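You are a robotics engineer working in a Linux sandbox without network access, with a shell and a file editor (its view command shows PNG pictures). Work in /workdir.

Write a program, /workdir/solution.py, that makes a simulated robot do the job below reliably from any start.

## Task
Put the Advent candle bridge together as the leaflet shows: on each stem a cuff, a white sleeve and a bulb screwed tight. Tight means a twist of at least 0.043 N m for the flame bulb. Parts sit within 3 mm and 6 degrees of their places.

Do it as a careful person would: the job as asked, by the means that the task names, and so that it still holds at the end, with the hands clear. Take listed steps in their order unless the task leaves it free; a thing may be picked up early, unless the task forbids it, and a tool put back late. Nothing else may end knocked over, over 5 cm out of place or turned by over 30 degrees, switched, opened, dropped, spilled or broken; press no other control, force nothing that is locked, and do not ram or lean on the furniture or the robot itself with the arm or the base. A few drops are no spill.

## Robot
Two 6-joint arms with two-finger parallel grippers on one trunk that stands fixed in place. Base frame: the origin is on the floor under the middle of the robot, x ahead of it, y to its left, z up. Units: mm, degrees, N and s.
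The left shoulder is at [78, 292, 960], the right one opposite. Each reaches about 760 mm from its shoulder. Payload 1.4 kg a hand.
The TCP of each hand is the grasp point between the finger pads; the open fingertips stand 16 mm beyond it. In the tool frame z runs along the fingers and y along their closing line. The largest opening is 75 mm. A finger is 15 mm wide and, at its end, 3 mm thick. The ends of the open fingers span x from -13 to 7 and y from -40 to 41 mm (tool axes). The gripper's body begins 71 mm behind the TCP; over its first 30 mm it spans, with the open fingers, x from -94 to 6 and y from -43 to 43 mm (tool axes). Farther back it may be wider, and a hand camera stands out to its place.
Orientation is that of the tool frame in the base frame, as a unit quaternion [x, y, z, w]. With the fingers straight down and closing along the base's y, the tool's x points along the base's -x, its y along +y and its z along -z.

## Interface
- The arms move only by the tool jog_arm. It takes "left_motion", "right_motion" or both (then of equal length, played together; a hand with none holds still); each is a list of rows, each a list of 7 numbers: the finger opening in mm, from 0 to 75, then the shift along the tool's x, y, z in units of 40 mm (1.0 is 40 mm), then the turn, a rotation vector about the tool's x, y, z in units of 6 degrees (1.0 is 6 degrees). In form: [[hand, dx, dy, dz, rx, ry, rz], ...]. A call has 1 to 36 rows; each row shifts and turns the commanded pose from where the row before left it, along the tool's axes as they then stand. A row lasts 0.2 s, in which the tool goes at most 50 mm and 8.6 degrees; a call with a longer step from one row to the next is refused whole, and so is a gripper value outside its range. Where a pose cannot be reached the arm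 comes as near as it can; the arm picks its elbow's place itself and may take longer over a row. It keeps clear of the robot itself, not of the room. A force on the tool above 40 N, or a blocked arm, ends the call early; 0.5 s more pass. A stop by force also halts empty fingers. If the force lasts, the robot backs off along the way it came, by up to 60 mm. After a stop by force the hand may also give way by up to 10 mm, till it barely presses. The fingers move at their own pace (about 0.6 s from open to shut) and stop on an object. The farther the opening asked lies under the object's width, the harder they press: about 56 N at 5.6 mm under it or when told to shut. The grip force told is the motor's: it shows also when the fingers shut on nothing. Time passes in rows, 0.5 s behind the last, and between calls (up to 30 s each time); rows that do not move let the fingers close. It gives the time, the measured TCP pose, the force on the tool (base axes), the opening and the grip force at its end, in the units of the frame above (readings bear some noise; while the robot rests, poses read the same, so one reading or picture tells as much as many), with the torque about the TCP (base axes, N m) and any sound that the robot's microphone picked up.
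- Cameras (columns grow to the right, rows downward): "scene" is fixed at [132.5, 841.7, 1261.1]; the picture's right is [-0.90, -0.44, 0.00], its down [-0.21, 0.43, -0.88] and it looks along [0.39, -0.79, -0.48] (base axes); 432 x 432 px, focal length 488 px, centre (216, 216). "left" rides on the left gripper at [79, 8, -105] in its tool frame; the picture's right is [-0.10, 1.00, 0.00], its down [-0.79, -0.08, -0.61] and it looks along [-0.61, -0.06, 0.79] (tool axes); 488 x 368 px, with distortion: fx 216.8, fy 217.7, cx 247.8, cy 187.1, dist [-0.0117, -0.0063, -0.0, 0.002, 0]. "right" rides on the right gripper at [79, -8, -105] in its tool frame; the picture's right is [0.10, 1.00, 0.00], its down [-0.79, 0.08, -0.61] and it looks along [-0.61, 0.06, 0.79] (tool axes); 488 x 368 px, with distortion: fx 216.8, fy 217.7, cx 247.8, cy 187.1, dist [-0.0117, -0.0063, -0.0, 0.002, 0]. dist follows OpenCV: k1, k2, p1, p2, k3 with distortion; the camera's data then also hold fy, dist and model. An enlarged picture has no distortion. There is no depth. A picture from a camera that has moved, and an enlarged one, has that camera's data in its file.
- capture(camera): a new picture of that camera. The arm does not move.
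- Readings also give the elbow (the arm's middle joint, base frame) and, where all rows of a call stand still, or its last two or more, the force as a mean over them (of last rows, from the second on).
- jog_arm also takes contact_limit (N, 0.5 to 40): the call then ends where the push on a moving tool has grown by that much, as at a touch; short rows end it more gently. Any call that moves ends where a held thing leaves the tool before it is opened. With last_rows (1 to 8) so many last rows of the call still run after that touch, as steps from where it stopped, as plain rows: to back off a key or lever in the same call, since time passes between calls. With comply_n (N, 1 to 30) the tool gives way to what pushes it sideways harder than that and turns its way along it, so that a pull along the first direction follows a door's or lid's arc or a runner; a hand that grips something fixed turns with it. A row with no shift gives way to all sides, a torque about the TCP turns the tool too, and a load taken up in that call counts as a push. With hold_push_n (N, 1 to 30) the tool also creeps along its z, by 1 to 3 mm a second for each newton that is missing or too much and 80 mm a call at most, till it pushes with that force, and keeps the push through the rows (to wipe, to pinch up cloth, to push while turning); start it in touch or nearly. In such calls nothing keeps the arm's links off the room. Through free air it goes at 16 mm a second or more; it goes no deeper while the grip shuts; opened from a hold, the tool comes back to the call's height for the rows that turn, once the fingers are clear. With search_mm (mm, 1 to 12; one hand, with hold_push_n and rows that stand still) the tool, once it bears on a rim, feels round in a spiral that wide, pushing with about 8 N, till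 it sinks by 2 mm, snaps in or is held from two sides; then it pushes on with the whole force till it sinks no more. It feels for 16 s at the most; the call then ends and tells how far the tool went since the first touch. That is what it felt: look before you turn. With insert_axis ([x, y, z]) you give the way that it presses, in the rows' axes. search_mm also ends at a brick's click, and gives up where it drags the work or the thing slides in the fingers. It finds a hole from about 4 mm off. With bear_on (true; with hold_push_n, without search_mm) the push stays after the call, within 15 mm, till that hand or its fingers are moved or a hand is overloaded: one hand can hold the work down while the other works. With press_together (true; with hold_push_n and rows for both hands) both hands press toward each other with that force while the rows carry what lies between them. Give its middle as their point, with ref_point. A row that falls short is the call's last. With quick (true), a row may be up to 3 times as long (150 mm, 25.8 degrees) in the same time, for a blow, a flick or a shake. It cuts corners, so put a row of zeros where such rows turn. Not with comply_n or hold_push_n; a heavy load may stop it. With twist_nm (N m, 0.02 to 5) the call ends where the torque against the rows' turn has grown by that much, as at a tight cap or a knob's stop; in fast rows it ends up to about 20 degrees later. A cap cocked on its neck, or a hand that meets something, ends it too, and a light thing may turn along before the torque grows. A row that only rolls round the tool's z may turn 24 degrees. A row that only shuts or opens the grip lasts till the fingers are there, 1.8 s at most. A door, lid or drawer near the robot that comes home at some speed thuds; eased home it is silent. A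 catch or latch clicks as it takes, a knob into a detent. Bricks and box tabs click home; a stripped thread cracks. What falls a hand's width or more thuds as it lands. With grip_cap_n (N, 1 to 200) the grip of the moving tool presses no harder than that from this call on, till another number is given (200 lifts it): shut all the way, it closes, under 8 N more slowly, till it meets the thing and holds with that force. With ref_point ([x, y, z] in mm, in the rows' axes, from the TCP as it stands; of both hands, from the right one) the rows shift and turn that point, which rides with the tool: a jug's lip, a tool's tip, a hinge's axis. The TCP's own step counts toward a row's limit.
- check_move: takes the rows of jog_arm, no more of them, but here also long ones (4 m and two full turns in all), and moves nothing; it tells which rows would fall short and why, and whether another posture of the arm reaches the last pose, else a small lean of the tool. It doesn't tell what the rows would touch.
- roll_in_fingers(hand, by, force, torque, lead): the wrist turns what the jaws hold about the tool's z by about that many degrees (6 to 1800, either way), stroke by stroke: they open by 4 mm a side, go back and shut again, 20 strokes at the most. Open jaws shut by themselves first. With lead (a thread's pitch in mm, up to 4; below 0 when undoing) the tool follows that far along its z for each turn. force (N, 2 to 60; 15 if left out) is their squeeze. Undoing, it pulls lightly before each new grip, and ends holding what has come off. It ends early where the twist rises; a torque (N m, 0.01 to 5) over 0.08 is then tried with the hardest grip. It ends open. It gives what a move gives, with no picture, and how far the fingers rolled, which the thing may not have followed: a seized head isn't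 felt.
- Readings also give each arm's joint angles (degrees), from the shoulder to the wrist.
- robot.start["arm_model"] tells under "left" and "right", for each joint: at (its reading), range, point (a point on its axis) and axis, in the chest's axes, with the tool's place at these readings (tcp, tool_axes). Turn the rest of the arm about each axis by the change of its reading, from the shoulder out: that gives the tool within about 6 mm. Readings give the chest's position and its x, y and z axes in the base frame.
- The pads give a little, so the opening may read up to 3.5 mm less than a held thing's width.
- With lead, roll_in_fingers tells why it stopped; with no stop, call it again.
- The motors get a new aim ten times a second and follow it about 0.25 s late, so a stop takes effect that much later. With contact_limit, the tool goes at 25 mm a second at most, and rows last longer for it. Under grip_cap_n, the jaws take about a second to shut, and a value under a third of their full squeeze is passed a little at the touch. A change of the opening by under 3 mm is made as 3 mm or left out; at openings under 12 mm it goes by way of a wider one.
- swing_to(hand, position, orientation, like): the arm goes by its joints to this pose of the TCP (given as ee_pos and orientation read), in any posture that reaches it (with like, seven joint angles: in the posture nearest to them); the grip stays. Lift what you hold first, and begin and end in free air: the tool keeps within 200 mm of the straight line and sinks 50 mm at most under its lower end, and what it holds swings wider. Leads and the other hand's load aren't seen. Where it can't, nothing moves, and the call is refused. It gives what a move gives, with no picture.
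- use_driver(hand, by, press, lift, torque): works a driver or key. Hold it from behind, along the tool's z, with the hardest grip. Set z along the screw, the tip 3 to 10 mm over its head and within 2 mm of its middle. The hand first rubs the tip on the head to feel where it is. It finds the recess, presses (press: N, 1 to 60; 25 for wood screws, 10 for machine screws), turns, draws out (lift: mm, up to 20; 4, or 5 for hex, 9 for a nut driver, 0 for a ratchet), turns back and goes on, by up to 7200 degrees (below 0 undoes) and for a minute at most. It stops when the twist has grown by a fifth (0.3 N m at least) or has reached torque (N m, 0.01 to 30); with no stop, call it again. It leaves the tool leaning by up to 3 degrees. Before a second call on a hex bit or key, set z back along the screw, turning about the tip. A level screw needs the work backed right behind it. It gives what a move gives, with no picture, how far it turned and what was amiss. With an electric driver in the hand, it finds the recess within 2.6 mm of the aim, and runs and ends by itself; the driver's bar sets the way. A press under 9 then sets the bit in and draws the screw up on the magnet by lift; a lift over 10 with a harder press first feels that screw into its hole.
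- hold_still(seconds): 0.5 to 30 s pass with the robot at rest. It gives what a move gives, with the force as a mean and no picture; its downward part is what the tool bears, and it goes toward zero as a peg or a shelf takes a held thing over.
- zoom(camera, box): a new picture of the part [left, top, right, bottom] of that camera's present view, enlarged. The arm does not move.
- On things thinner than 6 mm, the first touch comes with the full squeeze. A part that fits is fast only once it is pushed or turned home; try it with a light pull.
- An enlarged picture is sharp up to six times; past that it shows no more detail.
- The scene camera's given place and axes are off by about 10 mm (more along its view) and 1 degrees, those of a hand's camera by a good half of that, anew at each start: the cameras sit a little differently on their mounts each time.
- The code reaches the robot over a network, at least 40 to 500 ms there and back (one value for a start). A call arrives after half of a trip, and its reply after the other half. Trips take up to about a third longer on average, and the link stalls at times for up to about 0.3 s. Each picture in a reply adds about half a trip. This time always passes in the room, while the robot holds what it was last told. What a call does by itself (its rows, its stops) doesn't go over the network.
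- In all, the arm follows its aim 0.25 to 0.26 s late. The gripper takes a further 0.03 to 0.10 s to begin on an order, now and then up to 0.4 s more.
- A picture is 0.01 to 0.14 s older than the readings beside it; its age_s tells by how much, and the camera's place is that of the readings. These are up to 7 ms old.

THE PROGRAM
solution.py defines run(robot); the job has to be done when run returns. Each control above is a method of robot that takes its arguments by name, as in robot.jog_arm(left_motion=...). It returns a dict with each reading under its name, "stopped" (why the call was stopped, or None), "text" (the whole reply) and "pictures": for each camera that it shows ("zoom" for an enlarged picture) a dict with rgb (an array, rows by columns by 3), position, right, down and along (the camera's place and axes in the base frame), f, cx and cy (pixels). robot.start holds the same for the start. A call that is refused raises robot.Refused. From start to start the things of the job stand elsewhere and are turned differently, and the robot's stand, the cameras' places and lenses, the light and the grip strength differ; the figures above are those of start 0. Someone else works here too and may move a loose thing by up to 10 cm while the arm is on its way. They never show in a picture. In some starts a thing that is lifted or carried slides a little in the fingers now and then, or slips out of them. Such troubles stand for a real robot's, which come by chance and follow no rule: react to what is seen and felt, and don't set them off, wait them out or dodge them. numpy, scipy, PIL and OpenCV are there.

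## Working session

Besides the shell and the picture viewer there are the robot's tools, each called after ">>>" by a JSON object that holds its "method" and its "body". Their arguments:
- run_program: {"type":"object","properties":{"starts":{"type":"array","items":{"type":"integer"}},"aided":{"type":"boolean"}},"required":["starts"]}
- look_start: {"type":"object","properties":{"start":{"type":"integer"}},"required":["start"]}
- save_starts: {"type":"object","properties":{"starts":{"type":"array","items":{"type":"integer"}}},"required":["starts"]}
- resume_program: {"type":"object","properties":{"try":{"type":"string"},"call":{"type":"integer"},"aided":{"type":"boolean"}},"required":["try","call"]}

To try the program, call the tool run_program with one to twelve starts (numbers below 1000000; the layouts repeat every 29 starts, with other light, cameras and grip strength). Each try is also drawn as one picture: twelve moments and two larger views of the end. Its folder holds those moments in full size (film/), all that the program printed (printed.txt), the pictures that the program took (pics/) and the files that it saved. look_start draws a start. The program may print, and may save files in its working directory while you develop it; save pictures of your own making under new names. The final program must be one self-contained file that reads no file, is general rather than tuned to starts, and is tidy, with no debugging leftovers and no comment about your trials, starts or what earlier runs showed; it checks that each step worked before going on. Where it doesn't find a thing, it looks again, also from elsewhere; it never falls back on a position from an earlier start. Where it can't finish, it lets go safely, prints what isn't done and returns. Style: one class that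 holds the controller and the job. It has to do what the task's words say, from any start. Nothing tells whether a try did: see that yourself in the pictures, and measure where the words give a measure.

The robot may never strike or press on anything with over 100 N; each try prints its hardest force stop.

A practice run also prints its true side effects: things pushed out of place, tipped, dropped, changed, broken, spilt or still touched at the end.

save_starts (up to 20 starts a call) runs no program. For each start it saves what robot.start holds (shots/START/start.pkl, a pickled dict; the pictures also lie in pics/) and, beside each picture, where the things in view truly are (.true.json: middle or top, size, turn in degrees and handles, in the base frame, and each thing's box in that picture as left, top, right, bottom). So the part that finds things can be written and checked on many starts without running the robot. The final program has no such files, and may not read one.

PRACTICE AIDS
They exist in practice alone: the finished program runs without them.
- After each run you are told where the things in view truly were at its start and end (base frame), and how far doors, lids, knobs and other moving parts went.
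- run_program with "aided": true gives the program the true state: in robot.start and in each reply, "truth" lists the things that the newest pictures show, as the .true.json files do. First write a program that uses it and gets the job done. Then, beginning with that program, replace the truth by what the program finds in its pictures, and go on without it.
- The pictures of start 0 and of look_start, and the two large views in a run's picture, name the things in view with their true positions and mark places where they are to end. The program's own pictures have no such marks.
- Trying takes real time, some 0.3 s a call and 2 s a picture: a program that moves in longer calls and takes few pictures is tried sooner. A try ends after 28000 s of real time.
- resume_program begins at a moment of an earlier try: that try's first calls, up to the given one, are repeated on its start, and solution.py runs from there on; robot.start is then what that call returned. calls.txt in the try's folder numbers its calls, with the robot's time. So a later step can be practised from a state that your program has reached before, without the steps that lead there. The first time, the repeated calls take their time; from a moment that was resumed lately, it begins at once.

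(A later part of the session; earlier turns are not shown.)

```bash
cd /workdir && ls -la . src dev && wc -l src/*.py
```

```text
.:
total 152
drwxr-xr-x 10 agent agent  4096 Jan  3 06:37 .
drwxr-xr-x 22 root  root   4096 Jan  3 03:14 ..
drwxr-xr-x  2 agent agent  4096 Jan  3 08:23 __pycache__
drwxr-xr-x  2 agent agent  4096 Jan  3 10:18 dev
-rwxr-xr-x  1 agent agent   176 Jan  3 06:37 mk.sh
-rw-r--r--  1 agent agent   677 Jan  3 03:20 mont.py
drwxr-xr-x  2 agent agent  4096 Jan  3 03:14 pics
drwxr-xr-x 57 agent agent  4096 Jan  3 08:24 runs
drwxr-xr-x 38 agent agent  4096 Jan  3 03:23 shots
-rw-r--r--  1 agent agent 97397 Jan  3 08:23 solution.py
drwxr-xr-x  2 agent agent  4096 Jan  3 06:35 src
drwxr-xr-x  3 agent agent  4096 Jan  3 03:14 start0
drwxr-xr-x  4 agent agent  4096 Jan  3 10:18 tmp

dev:
total 252
drwxr-xr-x  2 agent agent 4096 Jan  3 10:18 .
drwxr-xr-x 10 agent agent 4096 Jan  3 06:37 ..
-rw-r--r--  1 agent agent 1963 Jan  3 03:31 an1.py
-rw-r--r--  1 agent agent 2766 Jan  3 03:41 an2.py
-rw-r--r--  1 agent agent 1920 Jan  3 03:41 an3.py
-rw-r--r--  1 agent agent 1031 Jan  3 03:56 an5.py
-rw-r--r--  1 agent agent 1354 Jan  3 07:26 an6.py
-rw-r--r--  1 agent agent 4690 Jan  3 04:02 arm1.py
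-rw-r--r--  1 agent agent 1628 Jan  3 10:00 ba0.py
-rw-r--r--  1 agent agent 3456 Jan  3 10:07 ba1.py
-rw-r--r--  1 agent agent  496 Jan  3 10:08 ba2.py
-rw-r--r--  1 agent agent  603 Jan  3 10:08 ba3.py
-rw-r--r--  1 agent agent 1336 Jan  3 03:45 cal0.py
-rw-r--r--  1 agent agent 2479 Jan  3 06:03 col.py
-rw-r--r--  1 agent agent 7405 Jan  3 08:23 debug.py
-rw-r--r--  1 agent agent  842 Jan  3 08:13 det.py
-rw-r--r--  1 agent agent  655 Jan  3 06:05 det2.py
-rw-r--r--  1 agent agent  783 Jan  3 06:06 det3.py
-rw-r--r--  1 agent agent  723 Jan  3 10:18 ed.py
-rw-r--r--  1 agent agent 1433 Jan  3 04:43 ex10.py
-rw-r--r--  1 agent agent 1108 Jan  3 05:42 ex11.py
-rw-r--r--  1 agent agent 2269 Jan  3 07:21 ex12.py
-rw-r--r--  1 agent agent 2618 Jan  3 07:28 ex13.py
-rw-r--r--  1 agent agent 2916 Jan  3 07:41 ex14.py
-rw-r--r--  1 agent agent 1237 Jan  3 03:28 ex2.py
-rw-r--r--  1 agent agent 1689 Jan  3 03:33 ex3.py
-rw-r--r--  1 agent agent 2572 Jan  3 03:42 ex4.py
-rw-r--r--  1 agent agent 1694 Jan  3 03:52 ex5.py
-rw-r--r--  1 agent agent 1336 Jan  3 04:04 ex6.py
-rw-r--r--  1 agent agent 1224 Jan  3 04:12 ex7.py
-rw-r--r--  1 agent agent  747 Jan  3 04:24 ex8.py
-rw-r--r--  1 agent agent 1387 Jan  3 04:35 ex9.py
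-rw-r--r--  1 agent agent  808 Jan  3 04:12 exc.py
-rw-r--r--  1 agent agent 3878 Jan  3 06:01 fing.py
-rw-r--r--  1 agent agent 1042 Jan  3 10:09 hb0.py
-rw-r--r--  1 agent agent 1526 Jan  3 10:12 hb1.py
-rw-r--r--  1 agent agent 1199 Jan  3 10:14 hb2.py
-rw-r--r--  1 agent agent  976 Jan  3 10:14 hb3.py
-rw-r--r--  1 agent agent 1139 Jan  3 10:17 hb4.py
-rw-r--r--  1 agent agent 4477 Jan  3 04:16 kin.py
-rw-r--r--  1 agent agent  695 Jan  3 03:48 lay.py
-rw-r--r--  1 agent agent 1326 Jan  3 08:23 lint.py
-rw-r--r--  1 agent agent  364 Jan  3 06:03 maps.py
-rw-r--r--  1 agent agent 3150 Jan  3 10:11 off.py
-rw-r--r--  1 agent agent  912 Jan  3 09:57 ov.py
-rw-r--r--  1 agent agent 1277 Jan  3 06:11 pl1.py
-rw-r--r--  1 agent agent  589 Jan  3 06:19 pl2.py
-rw-r--r--  1 agent agent 1760 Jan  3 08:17 pl3.py
-rw-r--r--  1 agent agent  980 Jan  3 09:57 rep.py
-rw-r--r--  1 agent agent  622 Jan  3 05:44 show.py
-rw-r--r--  1 agent agent  554 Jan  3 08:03 t1.py
-rw-r--r--  1 agent agent  833 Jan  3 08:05 t2.py
-rw-r--r--  1 agent agent 1286 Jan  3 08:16 t3.py
-rw-r--r--  1 agent agent  839 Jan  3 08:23 t4.py
-rw-r--r--  1 agent agent  572 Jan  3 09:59 t5.py
-rw-r--r--  1 agent agent  740 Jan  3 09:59 t6.py
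-rw-r--r--  1 agent agent 1138 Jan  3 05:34 views.py
-rw-r--r--  1 agent agent 9379 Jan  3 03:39 vis0.py

src:
total 124
drwxr-xr-x  2 agent agent  4096 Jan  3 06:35 .
drwxr-xr-x 10 agent agent  4096 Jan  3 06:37 ..
-rw-r--r--  1 agent agent  6849 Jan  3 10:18 a_head.py
-rw-r--r--  1 agent agent  5109 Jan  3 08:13 b_shapes.py
-rw-r--r--  1 agent agent 14809 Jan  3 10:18 c_vision.py
-rw-r--r--  1 agent agent  5378 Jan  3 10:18 d_room.py
-rw-r--r--  1 agent agent  2366 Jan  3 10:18 e_class.py
-rw-r--r--  1 agent agent  2708 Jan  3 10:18 f_model.py
-rw-r--r--  1 agent agent 13590 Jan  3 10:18 g_see.py
-rw-r--r--  1 agent agent 16269 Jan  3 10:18 h_plan.py
-rw-r--r--  1 agent agent  4877 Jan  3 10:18 i_move.py
-rw-r--r--  1 agent agent  9848 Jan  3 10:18 j_look.py
-rw-r--r--  1 agent agent 13212 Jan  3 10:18 k_job.py
  196 src/a_head.py
  101 src/b_shapes.py
  280 src/c_vision.py
  113 src/d_room.py
   43 src/e_class.py
   56 src/f_model.py
  229 src/g_see.py
  252 src/h_plan.py
  100 src/i_move.py
  190 src/j_look.py
  294 src/k_job.py
 1854 total
```

```bash
cd /workdir && cat src/a_head.py src/b_shapes.py src/c_vision.py
```

```text
"""Puts the Advent candle bridge together: a cuff, a sleeve and a tight bulb on each of its stems.

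Units are mm, degrees, N and s. Poses are 4 x 4 matrices, and most helpers also take stacks of
them. The hand cameras find everything by fitting known shapes to the edges in their pictures;
the base and the boards double as targets from which the errors of the arms are learnt.
"""
from itertools import product
from operator import itemgetter
from types import SimpleNamespace as Record

import cv2
import numpy as np
from scipy.linalg import block_diag
from scipy.ndimage import gaussian_filter1d
from scipy.spatial import ConvexHull
from scipy.spatial.transform import Rotation

X, Y, Z = np.eye(3)
TABLE = 740.0
first = itemgetter(0)


# ------------------------------------------------------------------ poses

def norm(v):
    return np.linalg.norm(v, axis=-1)


def unit(v):
    return v / (norm(v)[..., None] + 1e-12)


def shift(v):
    v = np.asarray(v, float)
    pose = np.tile(np.eye(4), v.shape[:-1] + (1, 1))
    pose[..., :3, 3] = v
    return pose


def turn(axis, angle=1.0):
    """The rotation by the vector axis * angle."""
    v = np.radians(np.asarray(angle, float)[..., None] * axis)
    pose = shift(0 * v)
    pose[..., :3, :3] = Rotation.from_rotvec(v.reshape(-1, 3)).as_matrix().reshape(v.shape + (3,))
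    return pose


def nudge(v):
    """The pose given by a shift and a rotation vector."""
    return shift(v[..., :3]) @ turn(v[..., 3:])


def stirred(pose, x):
    """The pose, shifted by three numbers and tilted about its own x and y by two more."""
    return shift(x[..., :3]) @ pose @ turn(x[..., 3:] @ [X, Y])


def twist(pose):
    """The shift and the rotation vector of a pose."""
    v = Rotation.from_matrix(pose[..., :3, :3].reshape(-1, 3, 3)).as_rotvec()
    return np.concatenate([place(pose), np.degrees(v).reshape(place(pose).shape)], -1)


def lifted(pose, height):
    return shift(np.multiply.outer(height, Z)) @ pose


def inverse(pose):
    return np.linalg.inv(pose)


def place(pose):
    return pose[..., :3, 3]


def axis_of(pose):
    return pose[..., :3, 2]


def carry(pose, points):
    return points @ np.swapaxes(pose[..., :3, :3], -1, -2) + place(pose)[..., None, :]


def heading(v):
    return np.degrees(np.arctan2(v[..., 1], v[..., 0]))


def slope(v):
    """The angle of a direction from straight up."""
    return np.degrees(np.arctan2(norm(v[..., :2]), v[..., 2]))


def wrap(angle, period=360):
    return (angle + period / 2) % period - period / 2


def along(point, direction):
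    """A pose at the point with its z in that direction and its y level."""
    return shift(point) @ turn(Z, heading(direction)) @ turn(Y, slope(direction))


def on_table(spot):
    """The pose of a thing that stands on the table at (x, y, turn)."""
    spot = np.asarray(spot, float)
    return shift(spot * [1, 1, 0] + TABLE * Z) @ turn(Z, spot[..., 2])


def tool_at(point, azimuth, lean):
    """A tool that points down and leans towards the azimuth, its camera on the underside."""
    return shift(point) @ turn(Z, azimuth) @ turn(Y, 180 - np.asarray(lean))


def combos(*ranges):
    return [a.ravel().astype(float) for a in np.meshgrid(*ranges, indexing='ij')]


def besides(things, *unwanted):
    return [thing for thing in things if all(thing is not other for other in unwanted)]


# ------------------------------------------------------------------ arms

LOW = np.array([-148, -88, 24, -88, -88, -118.0])
HIGH = np.array([148, 118, 175, 88, 88, 118.0])
JOINT_AXES = (Z, Y, Y, Y, X, Z)
JOINT_ZEROS = (0, 0, -90, -90, 0, 0)
LINKS = shift([(0, 0, 0), (20, 0, 0), (0, 0, 264), (245, 0, 60), (0, 0, -74), (0, 0, 0)])
FLANGE = turn(Y, 180) @ shift([44, 0, 166.3])
MASSES = ((1, 1.47, (0, 0, 132)), (2, 1.0, (122, 0, 30)), (3, 0.47, (0, 0, -74)),
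          (4, 0.4, (0, 0, -31)), (5, 0.6, (-9, 0, -81)))
# What may be wrong with an arm: joint offsets, sag per N m, play, its mount, the camera's mount.
ARM_DOUBT = np.array([1.5, 1.5, 1.5, 3, 3, 3, 0.01, 0.1, 0.1, 0.3, 0.8, 0.8] + [0.15] * 6
                     + [10, 6, 6, 0.4, 0.8, 0.1] + [6, 6, 6, 0.5, 0.5, 0.5])
POSE_DOUBT = np.array([1, 1, 1, 0.15, 0.15, 0.15])
# How each joint trails its aim: by friction and by sag, both of which grow with its torque.
FRICTION = np.array([[0.27, 0.2, 0.15, 0.34, 0.42, 0.37], [0, 0.075, 0.055, 0.1, 0.36, 0]])
SAG = np.array([[0, 0.06, 0.05, 0, 0, 0], [0, 0.01, 0, 0.06, 0.22, 0]])
PLAY = np.array([0.14, 0.05, 0, 0.02, 0.05, 0.04])      # by which a joint trails its own reading
STIFFNESS = np.radians([80, 80, 80, 10, 10, 10])


def links(q):
    """The poses of the six links and of the tool, from the arm's mount."""
    poses = [np.eye(4)]
    for j in range(6):
        poses.append(poses[-1] @ LINKS[j] @ turn(JOINT_AXES[j], q[..., j] + JOINT_ZEROS[j]))
    return poses[1:] + [poses[-1] @ FLANGE]


def joints_for(pose):
    """The joint angles for a tool pose from the arm's mount; nan where it is out of reach."""
    wrist = pose @ inverse(FLANGE)
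    centre = place(wrist)
    yaw = heading(centre)
    m = turn(Z, -yaw) @ wrist
    pitch = np.arctan2(m[..., 0, 2], m[..., 2, 2])
    r, z = norm(centre[..., :2]) + 74 * np.sin(pitch) - 20, centre[..., 2] + 74 * np.cos(pitch)
    upper, fore = 264, np.hypot(245, 60)
    cosine = (r * r + z * z - upper ** 2 - fore ** 2) / (2 * upper * fore)
    bend = np.arccos(np.where(abs(cosine) <= 1, cosine, np.nan))
    shoulder = np.arctan2(r, z) - np.arctan2(fore * np.sin(bend), upper + fore * np.cos(bend))
    elbow = bend + np.arctan2(60, 245)
    return wrap(np.degrees(np.stack([
        np.radians(yaw), shoulder, elbow, pitch - shoulder - elbow + np.pi,
        -np.arcsin(np.clip(m[..., 1, 2], -1, 1)), np.arctan2(m[..., 1, 0], m[..., 1, 1])], -1)))


def leeway(q):
    """How far the joints are from their nearest limit."""
    return np.nan_to_num(np.minimum(q - LOW, HIGH - q).min(-1), nan=-99)


def torques(q, masses=MASSES):
    """The torque that the weight of the masses (link, kg, centre) puts on each joint."""
    poses = links(q)
    torque = np.zeros(q.shape)
    for link, mass, centre in masses:
        point = place(poses[link] @ shift(centre))
        for j in range(min(link, 5) + 1):
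            lever = np.cross(poses[j][..., :3, :3] @ JOINT_AXES[j], point - place(poses[j]))
            torque[..., j] -= mass * 9.81e-3 * lever[..., 2]
    return torque


def joint_errors(torque, errors):
    return errors[..., :6] + errors[..., 6:12] * torque + errors[..., 12:18] * np.tanh(torque / 0.05)


def jacobian(q):
    """The tool's shift and turn per degree of each joint."""
    poses = links(q)
    axes = np.array([pose[:3, :3] @ axis for pose, axis in zip(poses, JOINT_AXES)])
    levers = place(poses[6]) - place(np.array(poses[:6]))
    return np.hstack([np.radians(np.cross(axes, levers)), axes]).T


# ------------------------------------------------------------------ shapes

def box(length, width, bottom, top, x=0.0, y=0.0):
    return np.array(list(product((x - length / 2, x + length / 2),
                                 (y - width / 2, y + width / 2), (bottom, top))))


def lathe(profile, x=0.0, y=0.0):
    angles = np.arange(28) * np.pi / 14
    return np.array([(x + 1.004 * r * np.cos(a), y + 1.004 * r * np.sin(a), z)
                     for r, z in profile for a in angles])


def post(radius, bottom, top, x=0.0, y=0.0):
    return lathe([(radius, bottom), (radius, top)], x, y)


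def mouth(radius, z, x=0.0, y=0.0):
    """The rim of a hole, as a very flat disc."""
    return 'hole', post(radius, z - 0.03, z + 0.03, x, y)


def shape(pieces, spacing):
    """A body of convex pieces (colour, corners), with samples along all their edges."""
    solids, rows = [], []
    for index, (colour, corners) in enumerate(pieces):
        hull = ConvexHull(corners)
        centre = (corners.min(0) + corners.max(0)) / 2
        solids.append(Record(colour=colour, corners=corners[hull.vertices], centre=centre,
                             radius=norm(corners - centre).max(),
                             planes=np.unique(hull.equations.round(5), axis=0)))
        for face, corner in product(range(len(hull.simplices)), range(3)):
            other = hull.neighbors[face, corner]
            one, two = hull.equations[[face, other]]
            if other > face and one[:3] @ two[:3] < 0.99999:
                a, b = corners[np.delete(hull.simplices[face], corner)]
                count = max(1, round(norm(b - a) / spacing))
                rows += [np.r_[a + (b - a) * (k + 0.5) / count, unit(b - a), one, two, index,
                               min(spacing, norm(b - a))] for k in range(count)]
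    rows = np.array(rows)
    colours = np.array([solid.colour for solid in solids])[rows[:, 14].astype(int)]
    keep = np.ones(len(rows), bool)
    for index, solid in enumerate(solids):
        inside = (rows[:, :3] @ solid.planes[:, :3].T + solid.planes[:, 3]).max(1) < 0.05
        keep &= ~(inside & (rows[:, 14] != index) & (colours == solid.colour))
    rows = rows[keep]
    return Record(solids=solids, points=rows[:, :3], tangents=rows[:, 3:6], one=rows[:, 6:10],
                  two=rows[:, 10:14], owner=rows[:, 14], lengths=rows[:, 15], colours=colours[keep])


def board(rows=(), way=1):
    return shape([('wood', box(279.4, 209.4, 0, 8))] + [piece for y in rows for piece in (
        ('peg', post(14, 8, 22, -5 * way, y)), mouth(5.7, 22, -5 * way, y),
        ('peg', post(7.5, 8, 24, 90 * way, y)))], 4)


def cuff(colour):
    return shape([(colour, lathe([(17, -7), (20, -4), (20, 4), (17, 7)])),
                  mouth(9.3, 7), mouth(9.3, -7)], 2)


def finger(side, sections):
    """The corners of a finger between sections (z, back, front, thickness), from its pad."""
    return np.array([(x, side * y, z) for z, back, front, thick in sections
                     for x in (back, front) for y in (0, thick)])


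STEM_TOPS = np.array([(62.0 * k, 0, 155.0 - 20 * abs(k)) for k in range(-2, 3)])
STEM_LENGTH = 85
STEM_RADIUS = 7.8
BASE_MASS = 0.87
BASE = shape([('red', box(323, 79, 0, 12.3))]
             + [('red', box(309.3 - 124 * k, 59.2, (12.3, 30, 50)[k], 30 + 20 * k)) for k in range(3)]
             + [piece for x, _, z in STEM_TOPS for piece in (
                 ('steel', post(STEM_RADIUS, z - STEM_LENGTH, z - 11.4, x)),
                 ('black', post(7.75, z - 11.4, z, x)), mouth(5.3, z, x))], 4)
STEMS = Record(solids=BASE.solids[4:])
SLAB = board()
BOARDS = [board(rows, way) for rows in ((-62, 0, 62), (-37, 37)) for way in (1, -1)]
FINGER = ((14.2, 6.7, -4.8, 2.8), (-13.2, 7, -26.4, 7.55), (-30, 7.2, -46, 14.4), (-58, 7, -94, 28))
FINGERS = [shape([('finger', finger(side, FINGER[k:k + 2])) for k in range(3)], 2) for side in (-1, 1)]
GRIPPER = shape([('gripper', box(104, 96, -101, -66, -43))], 50)
SLEEVE = shape([('white', post(11, -35, 35)), mouth(8.9, 35), mouth(8.9, -35)], 2)
BULB = shape([('bulb', lathe([(8.22, -16.5), (8.5, -1.3), (4.95, 16.8), (1.14, 26.5)])),
              ('steel', lathe([(2.5, -25.3), (4.6, -23.2), (4.6, -16.5)]))], 2)
# The kinds of part in the leaflet's order, each about its middle, z along its axis (to a bulb's tip).
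# From the top of a stem, seat is where its middle belongs, depth how far the hand leads its lower end.
KINDS = {
    'green': Record(name='green cuff', shape=cuff('green'), half=7, radius=20, stems=(0, 4, 2),
                    seat=-78, depth=40, squeeze=45),
    'gold': Record(name='gold cuff', shape=cuff('gold'), half=7, radius=20, stems=(1, 3),
                   seat=-78, depth=40, squeeze=45),
    'white': Record(name='sleeve', shape=SLEEVE, half=35, radius=11, stems=(0, 4, 1, 3, 2),
                    seat=-36, depth=40, squeeze=22),
    'bulb': Record(name='bulb', shape=BULB, half=26.5, radius=8.5, stems=(0, 4, 1, 3, 2),
                   seat=17, depth=4, squeeze=22),
}
CUFFS = ('green', 'gold')
THREAD = 6      # how far a bulb sinks as it is screwed in
PITCH = 2

# ------------------------------------------------------------------ pictures

def project(view, points):
    """The pixels of points that are given in the camera's frame."""
    return view.f * points[..., :2] / np.maximum(points[..., 2:], 1) + view.centre


def sample(image, pixels, border=cv2.BORDER_REPLICATE):
    pixels = np.clip(pixels, -999, 9999).astype(np.float32)
    return cv2.remap(image, pixels[..., 0], pixels[..., 1], cv2.INTER_LINEAR, borderMode=border)


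def ramp(value, zero, one):
    return np.clip((value - zero) / (one - zero), 0, 1)


def cover(view, bodies, grow=0):
    """The mask of the pixels that the bodies (shape, pose in the camera's frame) take up."""
    mask = np.zeros(view.rgb.shape[:2], np.uint8)
    for body, pose in bodies:
        for solid in body.solids:
            corners = carry(pose, solid.corners)
            if corners[:, 2].max() > 10:
                pixels = np.clip(project(view, corners), -4000, 4000).round().astype(np.int32)
                cv2.fillConvexPoly(mask, cv2.convexHull(pixels), 1)
    return cv2.dilate(mask, np.ones((2 * grow + 1,) * 2, np.uint8)) > 0


def crosses(solid, eye, points, beyond=1.0):
    """Which of the sight lines from the eye to the points pass through the solid."""
    rays = points - eye
    hit = norm(np.cross(unit(rays), solid.centre - eye)) < solid.radius
    height = solid.planes[:, :3] @ eye + solid.planes[:, 3] + 0.05
    rate = rays[hit] @ solid.planes[:, :3].T
    reached = -height / np.where(rate == 0, 1e-12, rate)
    hit[hit] = np.where(rate < 0, reached, 0).max(1) < np.where(rate < 0, beyond, reached).min(1)
    return hit


def visible_edges(view, bodies, index, outer=False):
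    """The edge samples of one of the bodies that show in the view; outer: its main colour's outline."""
    body, pose = bodies[index]
    eye = inverse(pose)[:, 3]
    one, two = body.one @ eye > 0, body.two @ eye > 0
    crease = one & two & ((body.one * body.two)[:, :3].sum(1) < 0.8)
    colour = body.solids[0].colour
    seen = np.flatnonzero((one != two) & (body.colours == colour) if outer else (one != two) | crease)
    pixels = project(view, carry(pose, body.points[seen]))
    seen = seen[((pixels > 3) & (pixels < np.array(view.rgb.shape[1::-1]) - 4)).all(1)]
    outward = unit((body.one + body.two)[seen, :3])
    clear = np.ones(len(seen), bool)
    for k, (other, other_pose) in enumerate(bodies):
        into = inverse(other_pose)
        points = carry(into @ pose, body.points[seen] + 0.15 * outward)
        for n, solid in enumerate(other.solids):
            if solid.colour != 'hole':
                hit = crosses(solid, place(into), points, 9.0 if outer and k == index else 1.0)
                clear &= ~hit | ((k == index) & (body.owner[seen] == n))
    seen, outward = seen[clear], outward[clear]
    points = body.points[seen]
    pixels = project(view, carry(pose, points))
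    tangent = project(view, carry(pose, points + 0.1 * body.tangents[seen])) - pixels
    normals = unit(tangent) @ [[0, 1], [-1, 0]]
    normals *= np.sign(((project(view, carry(pose, points + 0.1 * outward)) - pixels) * normals).sum(1))[:, None]
    weights = np.minimum(norm(tangent) * 10 * body.lengths[seen] / 4, 1) * np.where(crease[seen], 0.4, 1)
    return Record(points=points, pixels=pixels, normals=normals, weights=weights, rim=~crease[seen],
                  amount=weights @ ~crease[seen], found=0.0, swell=0.0, colour=colour)


def find_edges(image, pixels, normals, reach):
    """Offsets and strengths of the three clearest edges along each normal.

    In a colour picture any edge counts, in a map of one colour only that colour's end."""
    steps = np.arange(-reach - 2, reach + 2.01, 0.5)
    line = pixels[:, None] + steps[:, None] * normals[:, None]
    aside = (normals @ [[0, 1], [-1, 0]])[:, None]
    profile = sum(sample(image, line + k * aside) for k in (-1, 0, 1)) / 3
    blur = 1.6 if image.ndim == 3 else 2 + reach / 5
    change = gaussian_filter1d(profile, blur, axis=1, order=1, mode='nearest') * blur
    change = norm(change) if image.ndim == 3 else -100 * change
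    before, at, after = change[:, 3:-5], change[:, 4:-4], change[:, 5:-3]
    peaks = np.where((at > before) & (at >= after), np.maximum(at, 0), 0)
    best = np.arange(len(pixels))[:, None], np.argsort(-peaks, axis=1)[:, :3]
    bend = np.minimum(before[best] - 2 * at[best] + after[best], -1e-6)
    offsets = steps[4:-4][best[1]] + np.clip((before[best] - after[best]) / bend / 4, -0.5, 0.5)
    return offsets, peaks[best] / (peaks[best] + 10)


def fit(scenes, x, mean, information, use_colour=True):
    """Adjusts the numbers x, within their prior, till the bodies match their pictures.

    scenes(stack of x) lists (view, [(shape, stack of poses in the camera's frame)], wanted),
    where wanted tells which bodies to match; the others only hide things. The search begins
    as wide as the prior asks for, by colour, and narrows to the sharp edges. Gives x, what
    the pictures add to its information, and the edges of each wanted body."""
    reach, doubt = np.inf, np.linalg.inv(information)
    while True:
        by_colour = use_colour and 6 < reach < np.inf
        edges = []
        for view, stacks, wanted in scenes(x + 0.01 * np.eye(len(x) + 1, len(x), -1)):
            bodies = [(body, np.reshape(stack, (-1, 4, 4))[0]) for body, stack in stacks]
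            for index in wanted:
                edge = visible_edges(view, bodies, index, by_colour)
                moved = project(view, carry(stacks[index][1][1:], edge.points)) - edge.pixels
                edge.slopes = (moved * edge.normals).sum(2).T / 0.01
                edge.image = view.colours[edge.colour] if by_colour else view.rgb
                edges.append(edge)
        seen = [edge for edge in edges if len(edge.points)]
        if not seen:
            return x, 0 * information, edges
        if reach == np.inf:
            slopes = np.vstack([edge.slopes for edge in seen])
            reach = np.clip(2.5 * np.sqrt(np.percentile((slopes @ doubt * slopes).sum(1), 80)), 3.5, 36)
            continue
        for edge in seen:
            edge.offsets, edge.strengths = find_edges(edge.image, edge.pixels, edge.normals, round(reach))
        step = 0 * x
        for spread in np.array([0.6, 0.45, 0.3, 0.25]) * reach:
            terms = [weigh(edge, step, spread, reach) for edge in seen]
            gained = sum(square for square, _ in terms)
            step = np.linalg.solve(information + gained, information @ (mean - x) + sum(pull for _, pull in terms))
        x = x + step
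        if reach == 2:
            return x, gained, edges
        reach = max(2, 0.65 * reach)


def weigh(edge, step, spread, reach):
    """One body's terms of the normal equations. Edges count the more, the nearer they lie to
    where the step puts them; blur may have swollen or shrunk the whole outline a little."""
    miss = edge.offsets - (edge.slopes @ step + edge.swell * edge.rim)[:, None]
    votes = edge.strengths * np.exp(-0.5 * (miss / spread) ** 2)
    votes *= (edge.weights * 0.3 / spread ** 2 / (votes.sum(1) + 0.15))[:, None]
    slopes = np.column_stack([edge.slopes, edge.rim])
    square, pull = slopes.T * votes.sum(1) @ slopes, slopes.T @ (votes * edge.offsets).sum(1)
    stiffness = square[-1, -1] + 1 / 0.4 ** 2
    give = square[-1, :-1] / stiffness
    edge.swell = pull[-1] / stiffness - give @ step
    edge.found = edge.weights @ (edge.rim & ((abs(miss) < 0.5 * reach) & (edge.strengths > 0.2)).any(1))
    return square[:-1, :-1] - np.outer(square[-1, :-1], give), pull[:-1] - give * pull[-1]


def share_found(edges):
    """The part of the bodies' outlines that the pictures bear out."""
    return sum(edge.found for edge in edges) / (sum(edge.amount for edge in edges) + 1)


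def sharpness(view, edge):
    """How strong the picture's edges are right on a body's outline: over 0.5 where it fits."""
    if not len(edge.points):
        return 0
    offsets, strengths = find_edges(view.rgb, edge.pixels, edge.normals, 2)
    return edge.weights * edge.rim @ (strengths * (abs(offsets - edge.swell) < 1.2)).max(1) / (edge.amount + 1)


def merit(scenes, edges):
    """How well the pictures bear out the first body of each scene, by its edges and by its colour
    just inside and outside its outline: about 2 if it is there, under 1 if not."""
    contrast, amount = 0, 3
    for view, stacks, _ in scenes:
        bodies = [(body, np.reshape(stack, (-1, 4, 4))[0]) for body, stack in stacks]
        edge = visible_edges(view, bodies, 0, outer=True)
        if len(edge.points):
            step = max(2 * view.f / bodies[0][1][2, 3], 2) * edge.normals[:, None]
            tints = sample(view.colours[edge.colour], edge.pixels[:, None] + step * [[-1], [-2], [1.2]])
            contrast, amount = contrast + edge.weights @ tints @ [0.5, 0.5, -1], amount + edge.weights.sum()
    return 1.5 * share_found(edges) + contrast / amount


def colour_maps(rgb):
    """How much each pixel looks like each of the materials, from 0 to 1."""
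    r, g, b = np.moveaxis(np.log(cv2.GaussianBlur(rgb, (0, 0), 0.8) + 8), -1, 0)
    finger = ramp(np.maximum(r, g), 4.7, 4.2)
    reddish, bluish, light = r - g + 0.05, b - g + 0.27, g - 5.0
    # The table, or else the wood, shows the cast and the exposure of this picture.
    table = (abs(reddish) < 0.11) & (abs(bluish) < 0.2) & (light > -0.6)
    wood = (abs(reddish - 0.32) < 0.12) & (abs(bluish + 0.2) < 0.3) & (light > -0.6)
    for sure, usual in ((table, (0, 0, 0)), (wood, (0.32, -0.2, -0.06))):
        if sure.mean() > 0.04:
            reddish, bluish, light = (tint - np.median(tint[sure]) + value
                                      for tint, value in zip((reddish, bluish, light), usual))
            break
    warm = reddish + 0.25 * bluish
    if wood.mean() > 0.02:
        warm = warm * 0.26 / np.clip(np.median(warm[wood]), 0.2, 0.32)
    red = ramp(reddish + 0.55 * bluish, 0.35, 0.5) * ramp(r, 3.4, 3.8)
    pale = ramp(warm, 0.04, 0.08) * ramp(warm, 0.25, 0.2) * ramp(bluish, -0.02, -0.14) * ramp(light, -0.6, -0.3)
    return {'finger': finger, 'red': red,
            'table': ramp(reddish + 0.1 * bluish, 0.1, 0.06) * ramp(reddish, -0.2, -0.12) * ramp(light, -1.4, -1),
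            'wood': ramp(reddish, 0.15, 0.23) * (1 - red) * ramp(light, -1, -0.6),
            'green': ramp(reddish + 0.1 * bluish, -0.09, -0.2) * ramp(light, -1.8, -1.4),
            'gold': ramp(bluish - 0.9 * np.minimum(light, 0), -0.35, -0.6) * ramp(reddish, 0.1, 0.2) * (1 - red),
            'white': ramp(warm, 0.04, 0.08) * ramp(warm, 0.29, 0.24) * ramp(bluish - 0.5 * np.minimum(light, 0), -0.1, 0.02),
            'bulb': cv2.morphologyEx(pale, cv2.MORPH_OPEN, cv2.getStructuringElement(cv2.MORPH_ELLIPSE, (5, 5))),
            'hole': ramp(light, -0.5, -1.0)}


# ------------------------------------------------------------------ top views

CELL = 2.0
WORKTOP = (200, 800, -740, 740)


def ground(area, height=TABLE):
    """The points of a level grid over the area (x from, x to, y from, y to)."""
    xs, ys = np.meshgrid(np.arange(area[0], area[1], CELL), np.arange(area[2], area[3], CELL), indexing='ij')
    return np.stack([xs, ys, 0 * xs + height], -1)


def from_above(views, colour, points):
    """The evidence (-1 to 1) for a colour at a grid of points; 0 where no view shows them."""
    total, weight = 0, 0
    for view in views:
        seen = carry(inverse(view.camera), points).astype(np.float32)
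        pixels = project(view, seen)
        trust = sample(view.free, pixels, cv2.BORDER_CONSTANT) * np.minimum(300 / norm(seen), 1.5) ** 3
        total, weight = total + trust * (2 * sample(view.colours[colour], pixels) - 1), weight + trust
    return (total / (weight + 0.02)).astype(np.float32)


def match(views, points, template, count):
    """The spots of a grid that suit a template best, as (score, point, turn).

    A layer of the template is (colour, height, weight, inside), inside(x, y) being its form."""
    tops = {layer[:2]: None for layer in template.layers}
    tops = {(colour, height): from_above(views, colour, points + height * Z) for colour, height in tops}
    offsets = ground((-template.size, template.size + 1) * 2)
    scores, turns = np.full(points.shape[:2], -9.0), np.zeros(points.shape[:2])
    for angle in template.turns:
        x, y, _ = np.moveaxis(carry(turn(Z, -angle), offsets), -1, 0)
        score = sum(cv2.filter2D(tops[colour, height], -1, weight * inside(x, y) / inside(x, y).sum(),
                                 borderType=cv2.BORDER_CONSTANT)
                    for colour, height, weight, inside in template.layers)
        turns[score > scores] = angle
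        scores = np.maximum(scores, score)
    found = []
    for _ in range(count):
        best = np.unravel_index(scores.argmax(), scores.shape)
        found.append((scores[best], points[best], turns[best]))
        scores[norm(points - points[best]) < template.apart] = -9
    return found


def oblong(length, width):
    return lambda x, y: (abs(x) <= length / 2) & (abs(y) <= width / 2)


def ring(inner, outer):
    return lambda x, y: (np.hypot(x, y) >= inner) & (np.hypot(x, y) <= outer)


def flame(more):
    return lambda x, y: (x > -16 - more) & (abs(y) <= np.minimum(8, (30 - x) / 3.4) + more) & (x < 26 + more)


def without(whole, hole):
    return lambda x, y: whole(x, y) & ~hole(x, y)


BASE_TEMPLATE = Record(size=170, apart=100, turns=range(0, 180, 6), layers=[
    ('red', 8, 0.4, oblong(320, 76)), ('red', 28, 0.3, oblong(310, 58)),
    ('red', 48, 0.2, oblong(186, 58)), ('red', 68, 0.1, oblong(62, 58))])
BOARD_TEMPLATE = Record(size=200, apart=220, turns=range(-90, 90, 4), layers=[
    ('wood', 8, 0.5, without(oblong(280, 210), oblong(240, 170))),
    ('table', 4, 0.5, without(oblong(312, 242), oblong(280, 210)))])
# The ways in which parts rest: the slope of their axis, and how far that may be off.
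PART_TEMPLATES = [
    Record(kind=colour, slope=0, sway=14, size=30, apart=30, turns=[0], layers=[
        (colour, 11, 0.65, ring(10, 19)), (colour, 11, -0.35, ring(24, 30))]) for colour in ('green', 'gold')
] + [
    Record(kind='white', slope=0, sway=1, size=22, apart=18, turns=[0], layers=[
        ('hole', 70, 0.35, ring(0, 6)), ('white', 70, 0.25, ring(0, 10)), ('white', 55, 0.1, ring(0, 8)),
        ('hole', 70, -0.15, ring(10, 16)), ('white', 70, -0.15, ring(15, 22))]),
    Record(kind='white', slope=90, sway=10, size=46, apart=20, turns=range(0, 180, 10), layers=[
        ('white', 13, 0.55, oblong(64, 16)), ('white', 13, -0.45, without(oblong(86, 38), oblong(74, 26)))]),
    Record(kind='bulb', slope=94, sway=7, size=36, apart=16, turns=range(0, 360, 12), layers=[
        ('bulb', 8, 0.6, flame(-1)), ('bulb', 8, -0.4, without(flame(7), flame(2)))]),
]
```

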